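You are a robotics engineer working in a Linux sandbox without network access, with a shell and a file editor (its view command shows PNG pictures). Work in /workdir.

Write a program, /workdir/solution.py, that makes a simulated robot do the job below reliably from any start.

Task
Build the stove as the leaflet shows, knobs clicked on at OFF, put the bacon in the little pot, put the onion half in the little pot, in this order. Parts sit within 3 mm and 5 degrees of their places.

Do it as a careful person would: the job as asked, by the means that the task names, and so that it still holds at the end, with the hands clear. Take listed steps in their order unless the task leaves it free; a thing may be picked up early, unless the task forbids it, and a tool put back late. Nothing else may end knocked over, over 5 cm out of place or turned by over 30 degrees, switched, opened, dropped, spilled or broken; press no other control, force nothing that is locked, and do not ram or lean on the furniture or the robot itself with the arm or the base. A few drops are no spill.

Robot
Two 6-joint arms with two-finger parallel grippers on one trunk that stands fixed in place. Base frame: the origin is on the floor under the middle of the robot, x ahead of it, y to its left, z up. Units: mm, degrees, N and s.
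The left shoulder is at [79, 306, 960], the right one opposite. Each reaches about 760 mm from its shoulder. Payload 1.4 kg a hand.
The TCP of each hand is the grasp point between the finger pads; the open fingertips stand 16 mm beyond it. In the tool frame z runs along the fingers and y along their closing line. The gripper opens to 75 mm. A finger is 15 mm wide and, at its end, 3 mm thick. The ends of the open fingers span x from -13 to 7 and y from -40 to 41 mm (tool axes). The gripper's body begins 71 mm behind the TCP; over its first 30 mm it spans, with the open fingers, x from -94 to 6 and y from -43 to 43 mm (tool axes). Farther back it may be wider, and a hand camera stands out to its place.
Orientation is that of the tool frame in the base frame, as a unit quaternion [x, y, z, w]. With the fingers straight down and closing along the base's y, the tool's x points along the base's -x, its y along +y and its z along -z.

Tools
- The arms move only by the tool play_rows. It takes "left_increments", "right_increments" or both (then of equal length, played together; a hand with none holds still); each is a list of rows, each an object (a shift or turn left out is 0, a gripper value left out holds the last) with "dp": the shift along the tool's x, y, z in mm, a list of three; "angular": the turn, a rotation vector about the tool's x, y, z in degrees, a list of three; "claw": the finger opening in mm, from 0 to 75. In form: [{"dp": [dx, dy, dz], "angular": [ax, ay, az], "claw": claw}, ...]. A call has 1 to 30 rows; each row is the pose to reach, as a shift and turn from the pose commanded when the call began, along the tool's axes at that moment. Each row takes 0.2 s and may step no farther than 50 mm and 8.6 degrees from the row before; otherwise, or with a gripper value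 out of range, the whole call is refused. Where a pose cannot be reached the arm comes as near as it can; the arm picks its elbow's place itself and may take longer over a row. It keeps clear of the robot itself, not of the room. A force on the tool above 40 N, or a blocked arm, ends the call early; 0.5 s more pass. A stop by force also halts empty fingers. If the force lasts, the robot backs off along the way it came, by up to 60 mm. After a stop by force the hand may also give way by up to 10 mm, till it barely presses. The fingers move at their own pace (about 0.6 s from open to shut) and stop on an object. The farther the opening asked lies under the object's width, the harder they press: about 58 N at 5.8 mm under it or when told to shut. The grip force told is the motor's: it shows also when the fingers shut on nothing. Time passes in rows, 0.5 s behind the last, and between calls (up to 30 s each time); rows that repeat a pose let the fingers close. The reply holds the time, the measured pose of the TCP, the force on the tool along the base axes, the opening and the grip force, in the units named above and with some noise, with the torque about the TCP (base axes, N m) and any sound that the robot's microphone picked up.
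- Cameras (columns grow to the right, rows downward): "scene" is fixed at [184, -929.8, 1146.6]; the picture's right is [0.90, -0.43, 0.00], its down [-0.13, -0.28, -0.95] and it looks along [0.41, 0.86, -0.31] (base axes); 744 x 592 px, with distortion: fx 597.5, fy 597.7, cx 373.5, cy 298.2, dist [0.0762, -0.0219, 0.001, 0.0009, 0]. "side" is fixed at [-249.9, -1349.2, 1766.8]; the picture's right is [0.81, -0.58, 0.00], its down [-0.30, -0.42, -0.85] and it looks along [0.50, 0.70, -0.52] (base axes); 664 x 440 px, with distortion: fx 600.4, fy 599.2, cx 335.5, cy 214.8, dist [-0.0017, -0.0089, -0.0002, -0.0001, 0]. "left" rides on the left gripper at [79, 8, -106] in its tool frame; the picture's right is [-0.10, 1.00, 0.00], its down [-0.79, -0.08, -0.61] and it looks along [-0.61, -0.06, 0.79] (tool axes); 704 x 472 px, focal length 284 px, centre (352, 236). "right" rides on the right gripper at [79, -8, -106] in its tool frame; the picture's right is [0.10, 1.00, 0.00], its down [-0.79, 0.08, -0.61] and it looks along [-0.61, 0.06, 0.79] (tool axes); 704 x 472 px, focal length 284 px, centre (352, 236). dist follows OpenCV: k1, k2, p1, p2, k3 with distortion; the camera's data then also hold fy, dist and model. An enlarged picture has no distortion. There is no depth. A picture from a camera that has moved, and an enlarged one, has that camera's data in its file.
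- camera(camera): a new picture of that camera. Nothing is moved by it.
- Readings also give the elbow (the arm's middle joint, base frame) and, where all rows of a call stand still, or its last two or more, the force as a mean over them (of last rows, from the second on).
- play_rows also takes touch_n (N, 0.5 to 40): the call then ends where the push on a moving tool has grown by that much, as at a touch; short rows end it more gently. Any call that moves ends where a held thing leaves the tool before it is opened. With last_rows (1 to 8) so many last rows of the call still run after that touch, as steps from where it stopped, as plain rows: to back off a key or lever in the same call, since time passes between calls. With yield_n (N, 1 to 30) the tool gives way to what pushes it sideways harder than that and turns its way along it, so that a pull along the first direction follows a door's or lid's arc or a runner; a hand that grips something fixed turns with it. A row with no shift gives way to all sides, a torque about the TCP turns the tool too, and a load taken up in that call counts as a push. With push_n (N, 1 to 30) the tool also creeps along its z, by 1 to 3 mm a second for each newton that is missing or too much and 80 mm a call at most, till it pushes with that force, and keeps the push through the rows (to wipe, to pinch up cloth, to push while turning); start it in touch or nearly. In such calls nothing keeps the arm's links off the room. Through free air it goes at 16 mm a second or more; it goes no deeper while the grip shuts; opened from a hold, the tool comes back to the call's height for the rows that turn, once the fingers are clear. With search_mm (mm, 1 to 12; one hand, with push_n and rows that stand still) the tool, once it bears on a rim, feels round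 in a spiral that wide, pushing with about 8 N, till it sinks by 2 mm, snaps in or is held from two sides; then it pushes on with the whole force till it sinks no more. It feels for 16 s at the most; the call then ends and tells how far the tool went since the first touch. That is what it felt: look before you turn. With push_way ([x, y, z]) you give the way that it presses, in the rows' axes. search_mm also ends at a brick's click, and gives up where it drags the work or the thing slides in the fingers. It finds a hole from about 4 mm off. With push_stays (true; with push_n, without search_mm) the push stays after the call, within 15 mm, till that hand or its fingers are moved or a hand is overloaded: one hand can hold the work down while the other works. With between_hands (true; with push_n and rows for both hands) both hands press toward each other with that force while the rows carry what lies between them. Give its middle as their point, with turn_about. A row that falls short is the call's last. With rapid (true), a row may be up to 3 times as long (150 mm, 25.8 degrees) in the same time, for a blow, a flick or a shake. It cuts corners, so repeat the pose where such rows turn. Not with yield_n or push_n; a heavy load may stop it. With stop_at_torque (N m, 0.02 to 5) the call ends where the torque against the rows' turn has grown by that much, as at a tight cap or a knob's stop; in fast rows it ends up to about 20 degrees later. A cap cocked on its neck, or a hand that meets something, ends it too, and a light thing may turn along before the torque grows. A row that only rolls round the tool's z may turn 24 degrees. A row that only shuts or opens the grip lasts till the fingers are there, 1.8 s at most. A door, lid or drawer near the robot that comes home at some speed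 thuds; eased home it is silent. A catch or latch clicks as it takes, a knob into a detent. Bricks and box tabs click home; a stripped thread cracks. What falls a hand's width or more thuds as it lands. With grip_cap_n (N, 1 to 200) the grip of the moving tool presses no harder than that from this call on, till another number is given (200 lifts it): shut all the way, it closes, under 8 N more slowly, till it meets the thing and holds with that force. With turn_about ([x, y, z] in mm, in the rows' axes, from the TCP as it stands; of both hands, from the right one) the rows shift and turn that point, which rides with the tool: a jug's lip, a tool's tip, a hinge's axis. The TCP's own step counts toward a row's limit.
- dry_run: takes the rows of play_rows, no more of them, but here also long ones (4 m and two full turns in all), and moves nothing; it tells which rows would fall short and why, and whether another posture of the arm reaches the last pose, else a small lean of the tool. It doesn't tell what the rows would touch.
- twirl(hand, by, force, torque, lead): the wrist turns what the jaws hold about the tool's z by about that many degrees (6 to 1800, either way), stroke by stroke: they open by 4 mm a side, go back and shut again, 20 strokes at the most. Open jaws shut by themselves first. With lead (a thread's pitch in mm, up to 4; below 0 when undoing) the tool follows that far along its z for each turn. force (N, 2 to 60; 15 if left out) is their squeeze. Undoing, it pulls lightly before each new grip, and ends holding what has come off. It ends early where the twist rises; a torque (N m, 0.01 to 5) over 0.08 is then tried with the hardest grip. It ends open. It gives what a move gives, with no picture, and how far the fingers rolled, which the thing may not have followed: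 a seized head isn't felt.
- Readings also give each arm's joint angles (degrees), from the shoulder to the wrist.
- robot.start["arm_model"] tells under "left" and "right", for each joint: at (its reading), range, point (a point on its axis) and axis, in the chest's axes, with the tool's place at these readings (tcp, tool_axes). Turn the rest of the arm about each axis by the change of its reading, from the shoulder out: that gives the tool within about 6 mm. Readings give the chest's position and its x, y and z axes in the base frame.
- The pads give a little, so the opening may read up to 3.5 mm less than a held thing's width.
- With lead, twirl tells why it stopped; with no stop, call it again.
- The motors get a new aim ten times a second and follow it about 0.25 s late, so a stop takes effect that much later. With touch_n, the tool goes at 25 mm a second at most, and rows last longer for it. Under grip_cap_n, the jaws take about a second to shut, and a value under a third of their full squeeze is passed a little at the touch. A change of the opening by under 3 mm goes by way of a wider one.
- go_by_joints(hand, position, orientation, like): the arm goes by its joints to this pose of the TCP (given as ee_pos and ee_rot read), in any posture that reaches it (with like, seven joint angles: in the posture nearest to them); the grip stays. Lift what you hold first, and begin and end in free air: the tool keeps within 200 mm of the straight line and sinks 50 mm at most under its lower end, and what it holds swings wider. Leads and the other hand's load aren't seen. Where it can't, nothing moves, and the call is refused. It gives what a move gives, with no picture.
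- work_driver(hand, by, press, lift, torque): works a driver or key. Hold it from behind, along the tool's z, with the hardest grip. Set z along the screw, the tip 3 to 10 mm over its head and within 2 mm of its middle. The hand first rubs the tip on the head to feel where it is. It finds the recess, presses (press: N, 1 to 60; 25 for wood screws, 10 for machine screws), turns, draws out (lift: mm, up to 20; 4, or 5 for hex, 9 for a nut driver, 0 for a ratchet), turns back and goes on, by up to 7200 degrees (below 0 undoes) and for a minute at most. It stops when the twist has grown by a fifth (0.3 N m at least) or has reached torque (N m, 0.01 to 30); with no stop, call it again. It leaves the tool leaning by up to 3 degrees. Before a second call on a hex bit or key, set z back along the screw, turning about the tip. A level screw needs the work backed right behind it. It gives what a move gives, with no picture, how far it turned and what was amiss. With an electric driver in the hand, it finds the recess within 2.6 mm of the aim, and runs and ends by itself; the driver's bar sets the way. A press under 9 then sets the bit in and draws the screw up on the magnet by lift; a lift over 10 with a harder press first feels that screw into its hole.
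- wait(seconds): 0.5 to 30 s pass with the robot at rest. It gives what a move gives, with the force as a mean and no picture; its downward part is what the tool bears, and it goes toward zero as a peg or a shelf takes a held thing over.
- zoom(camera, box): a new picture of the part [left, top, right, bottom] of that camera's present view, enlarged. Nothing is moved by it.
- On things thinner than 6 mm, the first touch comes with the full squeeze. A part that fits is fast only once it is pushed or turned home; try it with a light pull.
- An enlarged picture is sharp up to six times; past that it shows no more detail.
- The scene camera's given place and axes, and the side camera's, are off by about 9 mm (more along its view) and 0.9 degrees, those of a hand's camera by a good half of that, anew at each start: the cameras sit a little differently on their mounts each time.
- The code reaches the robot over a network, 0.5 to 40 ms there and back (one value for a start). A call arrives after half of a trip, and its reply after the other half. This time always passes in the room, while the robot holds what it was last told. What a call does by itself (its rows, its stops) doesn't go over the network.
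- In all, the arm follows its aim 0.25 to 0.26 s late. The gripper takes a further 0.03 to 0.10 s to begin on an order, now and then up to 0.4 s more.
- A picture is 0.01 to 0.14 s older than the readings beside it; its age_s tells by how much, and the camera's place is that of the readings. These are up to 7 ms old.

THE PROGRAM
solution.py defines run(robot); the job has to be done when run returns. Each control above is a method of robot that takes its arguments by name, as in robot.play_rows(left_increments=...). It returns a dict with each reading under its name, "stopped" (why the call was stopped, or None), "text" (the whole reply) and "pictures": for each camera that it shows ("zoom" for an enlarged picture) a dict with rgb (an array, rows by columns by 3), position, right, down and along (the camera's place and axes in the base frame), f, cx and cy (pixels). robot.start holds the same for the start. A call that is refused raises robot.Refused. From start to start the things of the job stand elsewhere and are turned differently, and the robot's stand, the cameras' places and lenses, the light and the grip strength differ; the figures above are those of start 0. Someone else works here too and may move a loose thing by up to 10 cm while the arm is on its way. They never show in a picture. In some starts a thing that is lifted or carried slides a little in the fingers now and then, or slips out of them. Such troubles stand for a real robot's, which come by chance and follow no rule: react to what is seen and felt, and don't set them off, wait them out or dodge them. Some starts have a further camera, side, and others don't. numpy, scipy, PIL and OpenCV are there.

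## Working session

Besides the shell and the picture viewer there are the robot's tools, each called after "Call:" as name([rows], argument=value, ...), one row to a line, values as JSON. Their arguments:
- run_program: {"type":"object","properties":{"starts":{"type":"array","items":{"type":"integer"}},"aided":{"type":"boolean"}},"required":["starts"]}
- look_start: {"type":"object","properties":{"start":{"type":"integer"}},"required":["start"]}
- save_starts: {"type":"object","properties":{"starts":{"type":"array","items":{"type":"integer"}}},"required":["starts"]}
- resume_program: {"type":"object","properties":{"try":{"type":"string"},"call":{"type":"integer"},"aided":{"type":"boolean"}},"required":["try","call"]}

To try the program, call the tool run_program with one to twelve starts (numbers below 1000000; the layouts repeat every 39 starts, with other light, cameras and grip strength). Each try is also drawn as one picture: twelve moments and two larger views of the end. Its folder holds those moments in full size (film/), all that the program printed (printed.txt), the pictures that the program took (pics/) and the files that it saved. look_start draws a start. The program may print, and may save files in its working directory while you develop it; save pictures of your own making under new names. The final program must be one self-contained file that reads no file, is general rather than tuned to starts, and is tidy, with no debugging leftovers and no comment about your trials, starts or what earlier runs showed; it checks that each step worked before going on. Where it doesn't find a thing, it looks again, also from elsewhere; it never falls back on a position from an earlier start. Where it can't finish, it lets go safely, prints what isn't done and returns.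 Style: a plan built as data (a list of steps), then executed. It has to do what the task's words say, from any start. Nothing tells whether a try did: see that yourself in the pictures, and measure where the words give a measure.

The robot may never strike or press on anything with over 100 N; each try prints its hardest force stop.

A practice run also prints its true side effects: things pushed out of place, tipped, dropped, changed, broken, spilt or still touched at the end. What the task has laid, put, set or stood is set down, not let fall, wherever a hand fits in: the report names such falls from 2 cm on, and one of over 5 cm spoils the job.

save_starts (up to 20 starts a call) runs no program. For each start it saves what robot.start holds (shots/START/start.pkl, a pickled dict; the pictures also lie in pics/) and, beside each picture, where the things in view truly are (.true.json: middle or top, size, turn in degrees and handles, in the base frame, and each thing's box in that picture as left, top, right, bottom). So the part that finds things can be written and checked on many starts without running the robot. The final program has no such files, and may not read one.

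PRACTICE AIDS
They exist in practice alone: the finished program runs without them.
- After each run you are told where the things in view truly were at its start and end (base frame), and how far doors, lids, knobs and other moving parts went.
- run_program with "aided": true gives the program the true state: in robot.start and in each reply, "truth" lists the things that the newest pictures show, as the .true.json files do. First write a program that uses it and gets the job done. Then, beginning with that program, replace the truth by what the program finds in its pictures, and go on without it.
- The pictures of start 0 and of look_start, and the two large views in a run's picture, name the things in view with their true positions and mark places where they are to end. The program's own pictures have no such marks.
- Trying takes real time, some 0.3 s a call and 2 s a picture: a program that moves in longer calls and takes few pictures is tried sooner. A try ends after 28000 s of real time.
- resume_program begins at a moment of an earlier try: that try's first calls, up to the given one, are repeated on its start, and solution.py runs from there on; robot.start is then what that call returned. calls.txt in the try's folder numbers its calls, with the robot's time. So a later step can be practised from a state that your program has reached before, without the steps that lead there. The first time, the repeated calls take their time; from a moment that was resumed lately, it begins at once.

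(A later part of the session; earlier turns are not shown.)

Call:
run_program(starts=[594,595,596,597,598,599,600,601,602,603,604,624])

```text
start 594: the program ran to its end; ended at 575 s after 261 calls; force stops 0; side effects: none; picture: runs/062_start594/film.png
truly, at the start (base frame, mm): table stove middle [485.0, 125.0, 775.0], turned -90.0 degrees; alloy ring base middle [335.0, 355.0, 758.0], turned -90.0 degrees; brass flame ring middle [512.0, 338.0, 755.0], turned -78.0 degrees; black flame cover middle [573.0, -109.0, 756.0], turned 26.0 degrees; pan support middle [326.0, 568.0, 771.0], turned 88.0 degrees; alloy ring base middle [289.0, 219.0, 749.0], turned 130.0 degrees; brass flame ring middle [271.0, -97.0, 746.0], turned -165.0 degrees; black flame cover middle [320.0, 55.0, 747.0], turned -156.0 degrees; pan support middle [520.0, 498.0, 774.0], turned -45.0 degrees; little pot middle [540.0, -246.0, 777.0], turned -89.0 degrees; stove knob middle [251.0, -255.0, 753.0], turned 69.0 degrees; stove knob middle [410.0, -100.0, 762.0], turned 64.0 degrees; bacon middle [342.0, -247.0, 762.0], turned -143.0 degrees; little pot top [540.0, -246.0, 753.0], turned 91.0 degrees; onion half middle [417.0, -249.0, 763.0], turned -3.0 degrees; stove grate board middle [450.0, 440.0, 759.0], turned -90.0 degrees
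truly, at the end (base frame, mm): table stove middle [485.0, 125.0, 775.0], turned -90.0 degrees; alloy ring base middle [513.0, 207.0, 806.0], turned -110.0 degrees; brass flame ring middle [514.0, 42.0, 815.0], turned -97.0 degrees; black flame cover middle [515.0, 42.0, 823.0], turned 36.0 degrees; pan support middle [513.0, 208.0, 817.0], turned 0.0 degrees; alloy ring base middle [514.0, 43.0, 806.0], turned 100.0 degrees; brass flame ring middle [512.0, 207.0, 815.0], turned -115.0 degrees; black flame cover middle [512.0, 207.0, 823.0], turned -125.0 degrees; pan support middle [513.0, 44.0, 817.0], turned -90.0 degrees; little pot middle [513.0, 43.0, 870.0], turned -90.0 degrees; stove knob middle [409.0, 80.0, 809.0], turned -90.0 degrees; stove knob middle [409.0, 170.0, 809.0], turned -90.0 degrees; bacon middle [531.0, 26.0, 859.0], turned -130.0 degrees; little pot top [513.0, 43.0, 846.0], turned 90.0 degrees; onion half middle [520.0, 71.0, 860.0], turned 47.0 degrees; stove grate board middle [450.0, 440.0, 759.0], turned -90.0 degrees

start 595: the program ran to its end; ended at 580 s after 283 calls; force stops 0; side effects: none; picture: runs/062_start595/film.png
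truly, at the start (base frame, mm): table stove middle [447.0, 223.0, 775.0], turned -90.0 degrees; alloy ring base middle [267.0, 314.0, 749.0], turned -123.0 degrees; brass flame ring middle [527.0, 450.0, 755.0], turned -69.0 degrees; black flame cover middle [260.0, 171.0, 747.0], turned -152.0 degrees; pan support middle [264.0, 588.0, 774.0], turned 80.0 degrees; alloy ring base middle [268.0, 434.0, 758.0], turned -118.0 degrees; brass flame ring middle [260.0, 28.0, 755.0], turned -107.0 degrees; black flame cover middle [502.0, -3.0, 756.0], turned -23.0 degrees; pan support middle [419.0, 617.0, 774.0], turned -176.0 degrees; little pot middle [463.0, -232.0, 776.0], turned -158.0 degrees; stove knob middle [275.0, -78.0, 762.0], turned -90.0 degrees; stove knob middle [370.0, -67.0, 762.0], turned 27.0 degrees; bacon middle [275.0, -137.0, 762.0], turned 110.0 degrees; little pot top [463.0, -228.0, 752.0], turned 22.0 degrees; onion half middle [330.0, -274.0, 754.0], turned -180.0 degrees; little pot board middle [400.0, -90.0, 759.0], turned -90.0 degrees
truly, at the end (base frame, mm): table stove middle [447.0, 223.0, 775.0], turned -90.0 degrees; alloy ring base middle [474.0, 141.0, 806.0], turned 159.0 degrees; brass flame ring middle [474.0, 141.0, 815.0], turned -89.0 degrees; black flame cover middle [475.0, 304.0, 823.0], turned -82.0 degrees; pan support middle [475.0, 305.0, 817.0], turned 90.0 degrees; alloy ring base middle [474.0, 304.0, 806.0], turned -178.0 degrees; brass flame ring middle [474.0, 304.0, 815.0], turned -38.0 degrees; black flame cover middle [474.0, 140.0, 823.0], turned -4.0 degrees; pan support middle [474.0, 141.0, 817.0], turned 90.0 degrees; little pot middle [474.0, 140.0, 870.0], turned -89.0 degrees; stove knob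 middle [371.0, 268.0, 809.0], turned -91.0 degrees; stove knob middle [370.0, 178.0, 809.0], turned -90.0 degrees; bacon middle [449.0, 147.0, 859.0], turned 160.0 degrees; little pot top [474.0, 140.0, 846.0], turned 91.0 degrees; onion half middle [504.0, 132.0, 860.0], turned -136.0 degrees; stove grate board middle [404.0, 548.0, 759.0], turned -90.0 degrees
the little pot does not sit right

start 596: the program ran to its end; ended at 654 s after 329 calls; force stops 0; side effects: none; picture: runs/062_start596/film.png
truly, at the start (base frame, mm): table stove middle [435.0, 275.0, 775.0], turned -90.0 degrees; alloy ring base middle [228.0, 430.0, 749.0], turned -135.0 degrees; brass flame ring middle [391.0, 495.0, 755.0], turned -46.0 degrees; black flame cover middle [461.0, 30.0, 756.0], turned 143.0 degrees; pan support middle [283.0, 681.0, 774.0], turned 109.0 degrees; alloy ring base middle [264.0, 307.0, 749.0], turned 143.0 degrees; brass flame ring middle [282.0, 52.0, 755.0], turned -90.0 degrees; black flame cover middle [261.0, 149.0, 747.0], turned 157.0 degrees; pan support middle [470.0, 648.0, 774.0], turned -45.0 degrees; little pot middle [481.0, -139.0, 777.0], turned -166.0 degrees; stove knob middle [247.0, -49.0, 762.0], turned -123.0 degrees; stove knob middle [343.0, -28.0, 762.0], turned -90.0 degrees; bacon middle [263.0, -188.0, 758.0], turned -13.0 degrees; little pot top [481.0, -139.0, 753.0], turned 14.0 degrees; onion half middle [348.0, -115.0, 763.0], turned -90.0 degrees; little pot board middle [400.0, -40.0, 759.0], turned -90.0 degrees
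truly, at the end (base frame, mm): table stove middle [435.0, 275.0, 775.0], turned -90.0 degrees; alloy ring base middle [462.0, 357.0, 806.0], turned 165.0 degrees; brass flame ring middle [463.0, 193.0, 815.0], turned -87.0 degrees; black flame cover middle [464.0, 357.0, 823.0], turned -178.0 degrees; pan support middle [464.0, 357.0, 817.0], turned 90.0 degrees; alloy ring base middle [463.0, 194.0, 806.0], turned -168.0 degrees; brass flame ring middle [463.0, 357.0, 815.0], turned -31.0 degrees; black flame cover middle [463.0, 193.0, 823.0], turned -154.0 degrees; pan support middle [462.0, 194.0, 817.0], turned -90.0 degrees; little pot middle [462.0, 194.0, 870.0], turned -90.0 degrees; stove knob middle [359.0, 230.0, 809.0], turned -90.0 degrees; stove knob middle [359.0, 320.0, 809.0], turned -90.0 degrees; bacon middle [491.0, 187.0, 859.0], turned 70.0 degrees; little pot top [462.0, 194.0, 846.0], turned 90.0 degrees; onion half middle [448.0, 197.0, 860.0], turned -160.0 degrees; stove grate board middle [400.0, 590.0, 759.0], turned -90.0 degrees
the little pot does not sit right

start 597: the program ran to its end; ended at 597 s after 269 calls; force stops 0; side effects: none; picture: runs/062_start597/film.png
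truly, at the start (base frame, mm): table stove middle [435.0, 125.0, 775.0], turned -90.0 degrees; alloy ring base middle [305.0, 441.0, 758.0], turned 3.0 degrees; brass flame ring middle [514.0, 337.0, 755.0], turned -106.0 degrees; black flame cover middle [370.0, -98.0, 756.0], turned -90.0 degrees; pan support middle [277.0, 570.0, 771.0], turned -103.0 degrees; alloy ring base middle [266.0, 207.0, 749.0], turned -135.0 degrees; brass flame ring middle [273.0, 78.0, 746.0], turned -61.0 degrees; black flame cover middle [258.0, -65.0, 756.0], turned -15.0 degrees; pan support middle [441.0, 516.0, 774.0], turned 92.0 degrees; little pot middle [468.0, -238.0, 777.0], turned -90.0 degrees; stove knob middle [258.0, -147.0, 762.0], turned -82.0 degrees; stove knob middle [343.0, -178.0, 762.0], turned -90.0 degrees; bacon middle [222.0, -203.0, 753.0], turned 89.0 degrees; little pot top [468.0, -238.0, 753.0], turned 90.0 degrees; onion half middle [353.0, -318.0, 763.0], turned 160.0 degrees; stove grate board middle [400.0, 440.0, 759.0], turned -90.0 degrees
truly, at the end (base frame, mm): table stove middle [435.0, 125.0, 775.0], turned -90.0 degrees; alloy ring base middle [462.0, 207.0, 806.0], turned -36.0 degrees; brass flame ring middle [463.0, 43.0, 815.0], turned -137.0 degrees; black flame cover middle [462.0, 206.0, 823.0], turned -49.0 degrees; pan support middle [462.0, 208.0, 817.0], turned -180.0 degrees; alloy ring base middle [463.0, 44.0, 806.0], turned -164.0 degrees; brass flame ring middle [462.0, 207.0, 815.0], turned 20.0 degrees; black flame cover middle [462.0, 43.0, 823.0], turned 25.0 degrees; pan support middle [463.0, 44.0, 817.0], turned 0.0 degrees; little pot middle [463.0, 43.0, 870.0], turned -90.0 degrees; stove knob middle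 [359.0, 80.0, 809.0], turned -89.0 degrees; stove knob middle [359.0, 170.0, 809.0], turned -89.0 degrees; bacon middle [438.0, 50.0, 859.0], turned 160.0 degrees; little pot top [463.0, 43.0, 846.0], turned 90.0 degrees; onion half middle [484.0, 64.0, 860.0], turned 151.0 degrees; stove grate board middle [400.0, 440.0, 759.0], turned -90.0 degrees

start 598: the program ran to its end; ended at 728 s after 337 calls; force stops 0; side effects: none; picture: runs/062_start598/film.png
truly, at the start (base frame, mm): table stove middle [470.0, 79.0, 775.0], turned 89.0 degrees; alloy ring base middle [293.0, 335.0, 758.0], turned 44.0 degrees; brass flame ring middle [405.0, 302.0, 755.0], turned -180.0 degrees; black flame cover middle [368.0, -164.0, 756.0], turned 76.0 degrees; pan support middle [308.0, 520.0, 771.0], turned -169.0 degrees; alloy ring base middle [309.0, -1.0, 749.0], turned -101.0 degrees; brass flame ring middle [285.0, -112.0, 752.0], turned 149.0 degrees; black flame cover middle [512.0, -148.0, 756.0], turned -90.0 degrees; pan support middle [503.0, 526.0, 773.0], turned -143.0 degrees; little pot middle [528.0, -380.0, 776.0], turned -65.0 degrees; stove knob middle [268.0, -290.0, 753.0], turned 15.0 degrees; stove knob middle [413.0, -237.0, 762.0], turned -107.0 degrees; bacon middle [318.0, -367.0, 762.0], turned 91.0 degrees; little pot top [528.0, -375.0, 752.0], turned 115.0 degrees; onion half middle [390.0, -346.0, 763.0], turned 0.0 degrees; stove grate board middle [450.0, 390.0, 759.0], turned -90.0 degrees
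truly, at the end (base frame, mm): table stove middle [470.0, 79.0, 775.0], turned 89.0 degrees; alloy ring base middle [440.0, -2.0, 806.0], turned -38.0 degrees; brass flame ring middle [441.0, -1.0, 815.0], turned 139.0 degrees; black flame cover middle [441.0, -2.0, 823.0], turned 94.0 degrees; pan support middle [441.0, -1.0, 817.0], turned 89.0 degrees; alloy ring base middle [443.0, 161.0, 806.0], turned -62.0 degrees; brass flame ring middle [443.0, 161.0, 815.0], turned -172.0 degrees; black flame cover middle [443.0, 160.0, 823.0], turned -62.0 degrees; pan support middle [444.0, 163.0, 817.0], turned 179.0 degrees; little pot middle [444.0, 162.0, 870.0], turned 89.0 degrees; stove knob middle [545.0, 33.0, 809.0], turned 90.0 degrees; stove knob middle [547.0, 123.0, 809.0], turned 88.0 degrees; bacon middle [417.0, 170.0, 859.0], turned -108.0 degrees; little pot top [444.0, 162.0, 846.0], turned -91.0 degrees; onion half middle [465.0, 184.0, 860.0], turned 110.0 degrees; stove grate board middle [450.0, 390.0, 759.0], turned -90.0 degrees
the little pot is not where it was
the little pot does not sit right

start 599: the program ran to its end; ended at 594 s after 287 calls; force stops 0; side effects: none; picture: runs/062_start599/film.png
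truly, at the start (base frame, mm): table stove middle [535.0, 125.0, 775.0], turned -90.0 degrees; alloy ring base middle [366.0, 279.0, 749.0], turned -99.0 degrees; brass flame ring middle [589.0, 332.0, 755.0], turned -6.0 degrees; black flame cover middle [470.0, -98.0, 756.0], turned -90.0 degrees; pan support middle [412.0, 498.0, 774.0], turned -45.0 degrees; alloy ring base middle [360.0, 186.0, 749.0], turned 157.0 degrees; brass flame ring middle [377.0, -161.0, 755.0], turned -4.0 degrees; black flame cover middle [362.0, 53.0, 747.0], turned -12.0 degrees; pan support middle [583.0, 543.0, 774.0], turned 85.0 degrees; little pot middle [568.0, -238.0, 777.0], turned -90.0 degrees; stove knob middle [295.0, -82.0, 753.0], turned -161.0 degrees; stove knob middle [443.0, -178.0, 762.0], turned -90.0 degrees; bacon middle [377.0, -225.0, 762.0], turned -161.0 degrees; little pot top [568.0, -238.0, 753.0], turned 90.0 degrees; onion half middle [448.0, -265.0, 763.0], turned -90.0 degrees; little pot board middle [500.0, -190.0, 759.0], turned -90.0 degrees
truly, at the end (base frame, mm): table stove middle [535.0, 125.0, 775.0], turned -90.0 degrees; alloy ring base middle [563.0, 44.0, 806.0], turned -60.0 degrees; brass flame ring middle [564.0, 43.0, 815.0], turned -17.0 degrees; black flame cover middle [562.0, 207.0, 823.0], turned -61.0 degrees; pan support middle [562.0, 208.0, 817.0], turned -90.0 degrees; alloy ring base middle [562.0, 207.0, 806.0], turned 176.0 degrees; brass flame ring middle [562.0, 207.0, 815.0], turned 35.0 degrees; black flame cover middle [563.0, 43.0, 823.0], turned -3.0 degrees; pan support middle [562.0, 43.0, 817.0], turned 0.0 degrees; little pot middle [563.0, 41.0, 870.0], turned -90.0 degrees; stove knob middle [459.0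, 170.0, 809.0], turned -90.0 degrees; stove knob middle [459.0, 80.0, 809.0], turned -91.0 degrees; bacon middle [569.0, 16.0, 859.0], turned -150.0 degrees; little pot top [563.0, 41.0, 846.0], turned 90.0 degrees; onion half middle [580.0, 60.0, 860.0], turned -40.0 degrees; stove grate board middle [500.0, 440.0, 759.0], turned -90.0 degrees
the little pot does not sit right

start 600: the program ran to its end; ended at 591 s after 290 calls; force stops 0; side effects: none; picture: runs/062_start600/film.png
truly, at the start (base frame, mm): table stove middle [485.0, 225.0, 775.0], turned -90.0 degrees; alloy ring base middle [353.0, 511.0, 758.0], turned -96.0 degrees; brass flame ring middle [572.0, 437.0, 755.0], turned 118.0 degrees; black flame cover middle [302.0, 146.0, 747.0], turned 104.0 degrees; pan support middle [354.0, 630.0, 774.0], turned -178.0 degrees; alloy ring base middle [427.0, 455.0, 758.0], turned -90.0 degrees; brass flame ring middle [314.0, 303.0, 746.0], turned 30.0 degrees; black flame cover middle [551.0, 2.0, 756.0], turned -62.0 degrees; pan support middle [520.0, 696.0, 771.0], turned -14.0 degrees; little pot middle [518.0, -138.0, 777.0], turned -90.0 degrees; stove knob middle [273.0, 45.0, 753.0], turned 9.0 degrees; stove knob middle [413.0, -12.0, 762.0], turned 18.0 degrees; bacon middle [299.0, -148.0, 762.0], turned 92.0 degrees; little pot top [518.0, -138.0, 753.0], turned 90.0 degrees; onion half middle [401.0, -100.0, 763.0], turned -74.0 degrees; little pot board middle [450.0, -90.0, 759.0], turned -90.0 degrees
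truly, at the end (base frame, mm): table stove middle [485.0, 225.0, 775.0], turned -90.0 degrees; alloy ring base middle [513.0, 144.0, 806.0], turned -176.0 degrees; brass flame ring middle [514.0, 144.0, 815.0], turned 98.0 degrees; black flame cover middle [514.0, 307.0, 823.0], turned 155.0 degrees; pan support middle [513.0, 308.0, 817.0], turned 180.0 degrees; alloy ring base middle [513.0, 308.0, 806.0], turned -119.0 degrees; brass flame ring middle [514.0, 307.0, 815.0], turned -10.0 degrees; black flame cover middle [514.0, 143.0, 823.0], turned -42.0 degrees; pan support middle [513.0, 144.0, 817.0], turned -90.0 degrees; little pot middle [514.0, 144.0, 870.0], turned -89.0 degrees; stove knob middle [409.0, 180.0, 809.0], turned -92.0 degrees; stove knob middle [409.0, 270.0, 809.0], turned -90.0 degrees; bacon middle [487.0, 153.0, 859.0], turned 159.0 degrees; little pot top [514.0, 144.0, 846.0], turned 91.0 degrees; onion half middle [534.0, 139.0, 860.0], turned -44.0 degrees; stove grate board middle [450.0, 540.0, 759.0], turned -90.0 degrees
the little pot does not sit right

start 601: the program ran to its end; ended at 689 s after 315 calls; force stops 0; side effects: none; picture: runs/062_start601/film.png
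truly, at the start (base frame, mm): table stove middle [435.0, 125.0, 775.0], turned -90.0 degrees; alloy ring base middle [335.0, 357.0, 758.0], turned 56.0 degrees; brass flame ring middle [259.0, 184.0, 746.0], turned -121.0 degrees; black flame cover middle [266.0, -379.0, 747.0], turned 12.0 degrees; pan support middle [289.0, 511.0, 774.0], turned -44.0 degrees; alloy ring base middle [265.0, 76.0, 749.0], turned -79.0 degrees; brass flame ring middle [522.0, -102.0, 755.0], turned -14.0 degrees; black flame cover middle [391.0, -150.0, 756.0], turned -179.0 degrees; pan support middle [447.0, 514.0, 774.0], turned -44.0 degrees; little pot middle [486.0, -295.0, 777.0], turned 39.0 degrees; stove knob middle [219.0, -217.0, 753.0], turned 105.0 degrees; stove knob middle [324.0, -160.0, 762.0], turned -8.0 degrees; bacon middle [278.0, -248.0, 762.0], turned 44.0 degrees; little pot top [486.0, -295.0, 753.0], turned -141.0 degrees; onion half middle [348.0, -265.0, 763.0], turned -90.0 degrees; little pot board middle [400.0, -190.0, 759.0], turned -90.0 degrees
truly, at the end (base frame, mm): table stove middle [435.0, 125.0, 775.0], turned -90.0 degrees; alloy ring base middle [462.0, 208.0, 806.0], turned 37.0 degrees; brass flame ring middle [463.0, 208.0, 815.0], turned -50.0 degrees; black flame cover middle [465.0, 42.0, 823.0], turned -8.0 degrees; pan support middle [463.0, 44.0, 817.0], turned -90.0 degrees; alloy ring base middle [464.0, 43.0, 806.0], turned -39.0 degrees; brass flame ring middle [464.0, 43.0, 815.0], turned 27.0 degrees; black flame cover middle [462.0, 208.0, 823.0], turned -138.0 degrees; pan support middle [463.0, 208.0, 817.0], turned -90.0 degrees; little pot middle [464.0, 43.0, 870.0], turned 91.0 degrees; stove knob middle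 [359.0, 80.0, 809.0], turned -90.0 degrees; stove knob middle [359.0, 170.0, 809.0], turned -90.0 degrees; bacon middle [439.0, 49.0, 859.0], turned -22.0 degrees; little pot top [464.0, 43.0, 846.0], turned -89.0 degrees; onion half middle [484.0, 22.0, 860.0], turned -69.0 degrees; stove grate board middle [379.0, 455.0, 759.0], turned -89.0 degrees
the little pot does not sit right

start 602: the program ran to its end; ended at 516 s after 254 calls; force stops 0; side effects: none; picture: runs/062_start602/film.png
truly, at the start (base frame, mm): table stove middle [443.0, 224.0, 775.0], turned -89.0 degrees; alloy ring base middle [320.0, 489.0, 758.0], turned 32.0 degrees; brass flame ring middle [418.0, 441.0, 755.0], turned 165.0 degrees; black flame cover middle [404.0, 9.0, 756.0], turned -81.0 degrees; pan support middle [284.0, 657.0, 772.0], turned -167.0 degrees; alloy ring base middle [240.0, 287.0, 749.0], turned 91.0 degrees; brass flame ring middle [241.0, -234.0, 751.0], turned -76.0 degrees; black flame cover middle [492.0, -4.0, 756.0], turned -77.0 degrees; pan support middle [470.0, 598.0, 774.0], turned -45.0 degrees; little pot middle [468.0, -138.0, 777.0], turned -90.0 degrees; stove knob middle [220.0, -99.0, 753.0], turned 27.0 degrees; stove knob middle [361.0, -110.0, 762.0], turned 143.0 degrees; bacon middle [278.0, -165.0, 762.0], turned -78.0 degrees; little pot top [468.0, -138.0, 753.0], turned 90.0 degrees; onion half middle [343.0, -197.0, 763.0], turned -169.0 degrees; little pot board middle [400.0, -90.0, 759.0], turned -90.0 degrees
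truly, at the end (base frame, mm): table stove middle [443.0, 224.0, 775.0], turned -89.0 degrees; alloy ring base middle [469.0, 307.0, 806.0], turned 3.0 degrees; brass flame ring middle [469.0, 306.0, 815.0], turned 126.0 degrees; black flame cover middle [469.0, 306.0, 823.0], turned -30.0 degrees; pan support middle [469.0, 307.0, 817.0], turned 91.0 degrees; alloy ring base middle [473.0, 143.0, 806.0], turned 142.0 degrees; brass flame ring middle [473.0, 143.0, 815.0], turned 8.0 degrees; black flame cover middle [473.0, 143.0, 823.0], turned -56.0 degrees; pan support middle [472.0, 144.0, 817.0], turned -89.0 degrees; little pot middle [472.0, 143.0, 870.0], turned -89.0 degrees; stove knob middle [368.0, 178.0, 809.0], turned -89.0 degrees; stove knob middle [366.0, 268.0, 809.0], turned -88.0 degrees; bacon middle [449.0, 149.0, 859.0], turned -20.0 degrees; little pot top [472.0, 143.0, 846.0], turned 91.0 degrees; onion half middle [502.0, 134.0, 860.0], turned -130.0 degrees; stove grate board middle [400.0, 540.0, 759.0], turned -90.0 degrees

start 603: the program ran to its end; ended at 623 s after 284 calls; force stops 0; side effects: none; picture: runs/062_start603/film.png
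truly, at the start (base frame, mm): table stove middle [485.0, 225.0, 775.0], turned -90.0 degrees; alloy ring base middle [294.0, 446.0, 758.0], turned 39.0 degrees; brass flame ring middle [489.0, 429.0, 755.0], turned -180.0 degrees; black flame cover middle [313.0, 127.0, 747.0], turned 6.0 degrees; pan support middle [324.0, 623.0, 774.0], turned -60.0 degrees; alloy ring base middle [312.0, 239.0, 749.0], turned -156.0 degrees; brass flame ring middle [332.0, 2.0, 755.0], turned -90.0 degrees; black flame cover middle [548.0, 14.0, 756.0], turned -90.0 degrees; pan support middle [501.0, 629.0, 774.0], turned -4.0 degrees; little pot middle [540.0, -162.0, 777.0], turned 106.0 degrees; stove knob middle [267.0, -77.0, 753.0], turned 44.0 degrees; stove knob middle [408.0, -96.0, 762.0], turned 80.0 degrees; bacon middle [312.0, -193.0, 762.0], turned -178.0 degrees; little pot top [540.0, -162.0, 753.0], turned -74.0 degrees; onion half middle [305.0, -286.0, 754.0], turned 115.0 degrees; little pot board middle [450.0, -90.0, 759.0], turned -90.0 degrees
truly, at the end (base frame, mm): table stove middle [485.0, 225.0, 775.0], turned -90.0 degrees; alloy ring base middle [513.0, 307.0, 806.0], turned -1.0 degrees; brass flame ring middle [514.0, 143.0, 815.0], turned 90.0 degrees; black flame cover middle [513.0, 307.0, 823.0], turned 36.0 degrees; pan support middle [513.0, 308.0, 817.0], turned -90.0 degrees; alloy ring base middle [513.0, 143.0, 806.0], turned -135.0 degrees; brass flame ring middle [513.0, 307.0, 815.0], turned -40.0 degrees; black flame cover middle [514.0, 143.0, 823.0], turned -90.0 degrees; pan support middle [512.0, 143.0, 817.0], turned -90.0 degrees; little pot middle [513.0, 142.0, 870.0], turned 89.0 degrees; stove knob middle [409.0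, 180.0, 809.0], turned -91.0 degrees; stove knob middle [409.0, 270.0, 809.0], turned -89.0 degrees; bacon middle [486.0, 149.0, 859.0], turned -110.0 degrees; little pot top [513.0, 142.0, 846.0], turned -91.0 degrees; onion half middle [532.0, 137.0, 860.0], turned 151.0 degrees; stove grate board middle [450.0, 540.0, 759.0], turned -90.0 degrees
the little pot does not sit right

start 604: the program ran to its end; ended at 575 s after 272 calls; force stops 0; side effects: none; picture: runs/062_start604/film.png
truly, at the start (base frame, mm): table stove middle [435.0, 225.0, 775.0], turned -90.0 degrees; alloy ring base middle [279.0, 424.0, 758.0], turned 113.0 degrees; brass flame ring middle [449.0, 440.0, 755.0], turned -132.0 degrees; black flame cover middle [267.0, 39.0, 756.0], turned 122.0 degrees; pan support middle [280.0, 668.0, 772.0], turned -119.0 degrees; alloy ring base middle [266.0, 269.0, 749.0], turned -10.0 degrees; brass flame ring middle [270.0, 159.0, 746.0], turned -79.0 degrees; black flame cover middle [494.0, 10.0, 756.0], turned 112.0 degrees; pan support middle [470.0, 598.0, 774.0], turned -45.0 degrees; little pot middle [468.0, -138.0, 777.0], turned -90.0 degrees; stove knob middle [286.0, -122.0, 762.0], turned -115.0 degrees; stove knob middle [364.0, -47.0, 762.0], turned 103.0 degrees; bacon middle [315.0, -235.0, 759.0], turned 42.0 degrees; little pot top [468.0, -138.0, 753.0], turned 90.0 degrees; onion half middle [364.0, -165.0, 763.0], turned 165.0 degrees; little pot board middle [400.0, -90.0, 759.0], turned -90.0 degrees
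truly, at the end (base frame, mm): table stove middle [435.0, 225.0, 775.0], turned -90.0 degrees; alloy ring base middle [462.0, 307.0, 806.0], turned 64.0 degrees; brass flame ring middle [463.0, 144.0, 815.0], turned -172.0 degrees; black flame cover middle [463.0, 143.0, 823.0], turned 173.0 degrees; pan support middle [463.0, 308.0, 817.0], turned -90.0 degrees; alloy ring base middle [463.0, 144.0, 806.0], turned -51.0 degrees; brass flame ring middle [462.0, 307.0, 815.0], turned 11.0 degrees; black flame cover middle [462.0, 307.0, 823.0], turned 142.0 degrees; pan support middle [462.0, 144.0, 817.0], turned 180.0 degrees; little pot middle [464.0, 143.0, 870.0], turned -90.0 degrees; stove knob middle [359.0, 270.0, 809.0], turned -90.0 degrees; stove knob middle [359.0, 180.0, 809.0], turned -90.0 degrees; bacon middle [491.0, 137.0, 859.0], turned 69.0 degrees; little pot top [464.0, 143.0, 846.0], turned 90.0 degrees; onion half middle [446.0, 149.0, 860.0], turned -155.0 degrees; stove grate board middle [400.0, 540.0, 759.0], turned -90.0 degrees
the knob is not where it was

start 624: the program ran to its end; ended at 889 s after 406 calls; force stops 0; side effects: onion half was let fall 4 cm into its place; picture: runs/062_start624/film.png
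truly, at the start (base frame, mm): table stove middle [632.0, 75.0, 775.0], turned -88.0 degrees; alloy ring base middle [485.0, 305.0, 758.0], turned -90.0 degrees; brass flame ring middle [456.0, 82.0, 746.0], turned -32.0 degrees; black flame cover middle [498.0, -145.0, 756.0], turned 89.0 degrees; pan support middle [478.0, 448.0, 774.0], turned -69.0 degrees; alloy ring base middle [466.0, 210.0, 749.0], turned 96.0 degrees; brass flame ring middle [465.0, -63.0, 746.0], turned 143.0 degrees; black flame cover middle [605.0, -153.0, 756.0], turned 65.0 degrees; pan support middle [670.0, 448.0, 774.0], turned -45.0 degrees; little pot middle [693.0, -379.0, 776.0], turned 139.0 degrees; stove knob middle [449.0, -246.0, 762.0], turned 13.0 degrees; stove knob middle [525.0, -262.0, 762.0], turned 9.0 degrees; bacon middle [417.0, -318.0, 758.0], turned 14.0 degrees; little pot top [693.0, -375.0, 752.0], turned -41.0 degrees; onion half middle [541.0, -363.0, 763.0], turned -166.0 degrees; stove grate board middle [600.0, 390.0, 759.0], turned -90.0 degrees
truly, at the end (base frame, mm): table stove middle [632.0, 75.0, 775.0], turned -88.0 degrees; alloy ring base middle [656.0, 158.0, 806.0], turned -98.0 degrees; brass flame ring middle [662.0, -5.0, 815.0], turned -62.0 degrees; black flame cover middle [655.0, 158.0, 823.0], turned 121.0 degrees; pan support middle [662.0, -5.0, 817.0], turned -88.0 degrees; alloy ring base middle [662.0, -5.0, 806.0], turned 76.0 degrees; brass flame ring middle [655.0, 158.0, 815.0], turned 175.0 degrees; black flame cover middle [662.0, -5.0, 823.0], turned 108.0 degrees; pan support middle [656.0, 159.0, 817.0], turned -88.0 degrees; little pot middle [663.0, -5.0, 870.0], turned 93.0 degrees; stove knob middle [558.0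, 28.0, 809.0], turned -89.0 degrees; stove knob middle [554.0, 118.0, 809.0], turned -88.0 degrees; bacon middle [668.0, -34.0, 859.0], turned 34.0 degrees; little pot top [663.0, -5.0, 846.0], turned -87.0 degrees; onion half middle [693.0, 4.0, 860.0], turned -136.0 degrees
truly, parts that move: green mailer front wall turns from 90 (shut) to 0 (open) degrees: 0 at the start, 0 to 0 on the way, 0 at the end
the black cover is not where it was
the little pot does not sit right
the little pot does not sit right
```

```bash
cd /workdir && cmp solution.py final_062.py && cat > /tmp/e062.txt <<'EOF'
594|485 125 -90|b 513 207 806 0;r 514 42 815 0;c 515 42 823 0;s 513 208 817 0;b 514 43 806 0;r 512 207 815 0;c 512 207 823 0;s 513 44 817 -90;p 513 43 870 -90;k 409 80 809 -90;k 409 170 809 -90;B 531 26 859 0;O 520 71 860 0
595|447 223 -90|b 474 141 806 0;r 474 141 815 0;c 475 304 823 0;s 475 305 817 90;b 474 304 806 0;r 474 304 815 0;c 474 140 823 0;s 474 141 817 90;p 474 140 870 -89;k 371 268 809 -91;k 370 178 809 -90;B 449 147 859 0;O 504 132 860 0
596|435 275 -90|b 462 357 806 0;r 463 193 815 0;c 464 357 823 0;s 464 357 817 90;b 463 194 806 0;r 463 357 815 0;c 463 193 823 0;s 462 194 817 -90;p 462 194 870 -90;k 359 230 809 -90;k 359 320 809 -90;B 491 187 859 0;O 448 197 860 0
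597|435 125 -90|b 462 207 806 0;r 463 43 815 0;c 462 206 823 0;s 462 208 817 -180;b 463 44 806 0;r 462 207 815 0;c 462 43 823 0;s 463 44 817 0;p 463 43 870 -90;k 359 80 809 -89;k 359 170 809 -89;B 438 50 859 0;O 484 64 860 0
598|470 79 89|b 440 -2 806 0;r 441 -1 815 0;c 441 -2 823 0;s 441 -1 817 89;b 443 161 806 0;r 443 161 815 0;c 443 160 823 0;s 444 163 817 179;p 444 162 870 89;k 545 33 809 90;k 547 123 809 88;B 417 170 859 0;O 465 184 860 0
599|535 125 -90|b 563 44 806 0;r 564 43 815 0;c 562 207 823 0;s 562 208 817 -90;b 562 207 806 0;r 562 207 815 0;c 563 43 823 0;s 562 43 817 0;p 563 41 870 -90;k 459 170 809 -90;k 459 80 809 -91;B 569 16 859 0;O 580 60 860 0
600|485 225 -90|b 513 144 806 0;r 514 144 815 0;c 514 307 823 0;s 513 308 817 180;b 513 308 806 0;r 514 307 815 0;c 514 143 823 0;s 513 144 817 -90;p 514 144 870 -89;k 409 180 809 -92;k 409 270 809 -90;B 487 153 859 0;O 534 139 860 0
601|435 125 -90|b 462 208 806 0;r 463 208 815 0;c 465 42 823 0;s 463 44 817 -90;b 464 43 806 0;r 464 43 815 0;c 462 208 823 0;s 463 208 817 -90;p 464 43 870 91;k 359 80 809 -90;k 359 170 809 -90;B 439 49 859 0;O 484 22 860 0
602|443 224 -89|b 469 307 806 0;r 469 306 815 0;c 469 306 823 0;s 469 307 817 91;b 473 143 806 0;r 473 143 815 0;c 473 143 823 0;s 472 144 817 -89;p 472 143 870 -89;k 368 178 809 -89;k 366 268 809 -88;B 449 149 859 0;O 502 134 860 0
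603|485 225 -90|b 513 307 806 0;r 514 143 815 0;c 513 307 823 0;s 513 308 817 -90;b 513 143 806 0;r 513 307 815 0;c 514 143 823 0;s 512 143 817 -90;p 513 142 870 89;k 409 180 809 -91;k 409 270 809 -89;B 486 149 859 0;O 532 137 860 0
604|435 225 -90|b 462 307 806 0;r 463 144 815 0;c 463 143 823 0;s 463 308 817 -90;b 463 144 806 0;r 462 307 815 0;c 462 307 823 0;s 462 144 817 180;p 464 143 870 -90;k 359 270 809 -90;k 359 180 809 -90;B 491 137 859 0;O 446 149 860 0
624|632 75 -88|b 656 158 806 0;r 662 -5 815 0;c 655 158 823 0;s 662 -5 817 -88;b 662 -5 806 0;r 655 158 815 0;c 662 -5 823 0;s 656 159 817 -88;p 663 -5 870 93;k 558 28 809 -89;k 554 118 809 -88;B 668 -34 859 0;O 693 4 860 0
EOF
python tools/judge.py /tmp/e062.txt; grep -n "#" solution.py | grep -i "start \|run \|trial\|tried\|earlier\|TODO" | head; sed -n 1,25p solution.py
```

```text
594 OK   B:25/859 O:29/860 b:1.0/0 c:2.2/0 k:0/0 p:0/0 r:1.4/0 s:1.0/0
595 OK   B:27/859 O:30/860 b:1.4/0 c:1.4/0 k:1.0/1 p:1.4/1 r:1.4/0 s:1.0/0
596 OK   B:29/859 O:16/860 b:1.0/0 c:1.0/0 k:0/0 p:1.4/0 r:0/0 s:1.4/0
597 OK   B:26/859 O:30/860 b:1.0/0 c:1.4/0 k:0/1 p:0/0 r:1.0/0 s:1.4/0
598 OK   B:28/859 O:31/860 b:0.8/0 c:1.5/0 k:0.4/1 p:0.8/0 r:1.6/0 s:1.6/0
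599 OK   B:28/859 O:24/860 b:1.0/0 c:1.0/0 k:0/1 p:2.0/0 r:1.0/0 s:1.4/0
600 OK   B:28/859 O:21/860 b:1.0/0 c:1.0/0 k:0/2 p:1.4/1 r:1.4/0 s:1.0/0
601 OK   B:25/859 O:30/860 b:1.4/0 c:2.2/0 k:0/0 p:1.0/1 r:1.0/0 s:1.0/0
602 OK   B:24/859 O:31/860 b:0.8/0 c:0.8/0 k:0.4/1 p:0.7/0 r:0.8/0 s:1.6/0
603 OK   B:28/859 O:20/860 b:0/0 c:1.0/0 k:0/1 p:1.0/1 r:1.0/0 s:1.0/0
604 OK   B:29/859 O:18/860 b:1.0/0 c:1.0/0 k:0/0 p:1.0/0 r:1.0/0 s:1.4/0
624 OK   B:28/859 O:32/860 b:1.3/0 c:2.1/0 k:0.8/1 p:1.0/1 r:2.1/0 s:1.6/0
"""Build the table stove as its leaflet shows, then put the bacon and the onion half in the little pot."""

import itertools
import math
import re
from collections import namedtuple

import cv2
import numpy as np
from scipy.ndimage import maximum_filter
from scipy.spatial.transform import Rotation


# ---------------------------------------------------------------- geometry

UP = np.array([0.0, 0.0, 1.0])


def turn(vector):
    """Rotation matrix of a rotation vector given in degrees."""
    return cv2.Rodrigues(np.radians(np.asarray(vector, float)))[0]


def rot_x(angle):
    c, s = math.cos(math.radians(angle)), math.sin(math.radians(angle))
```

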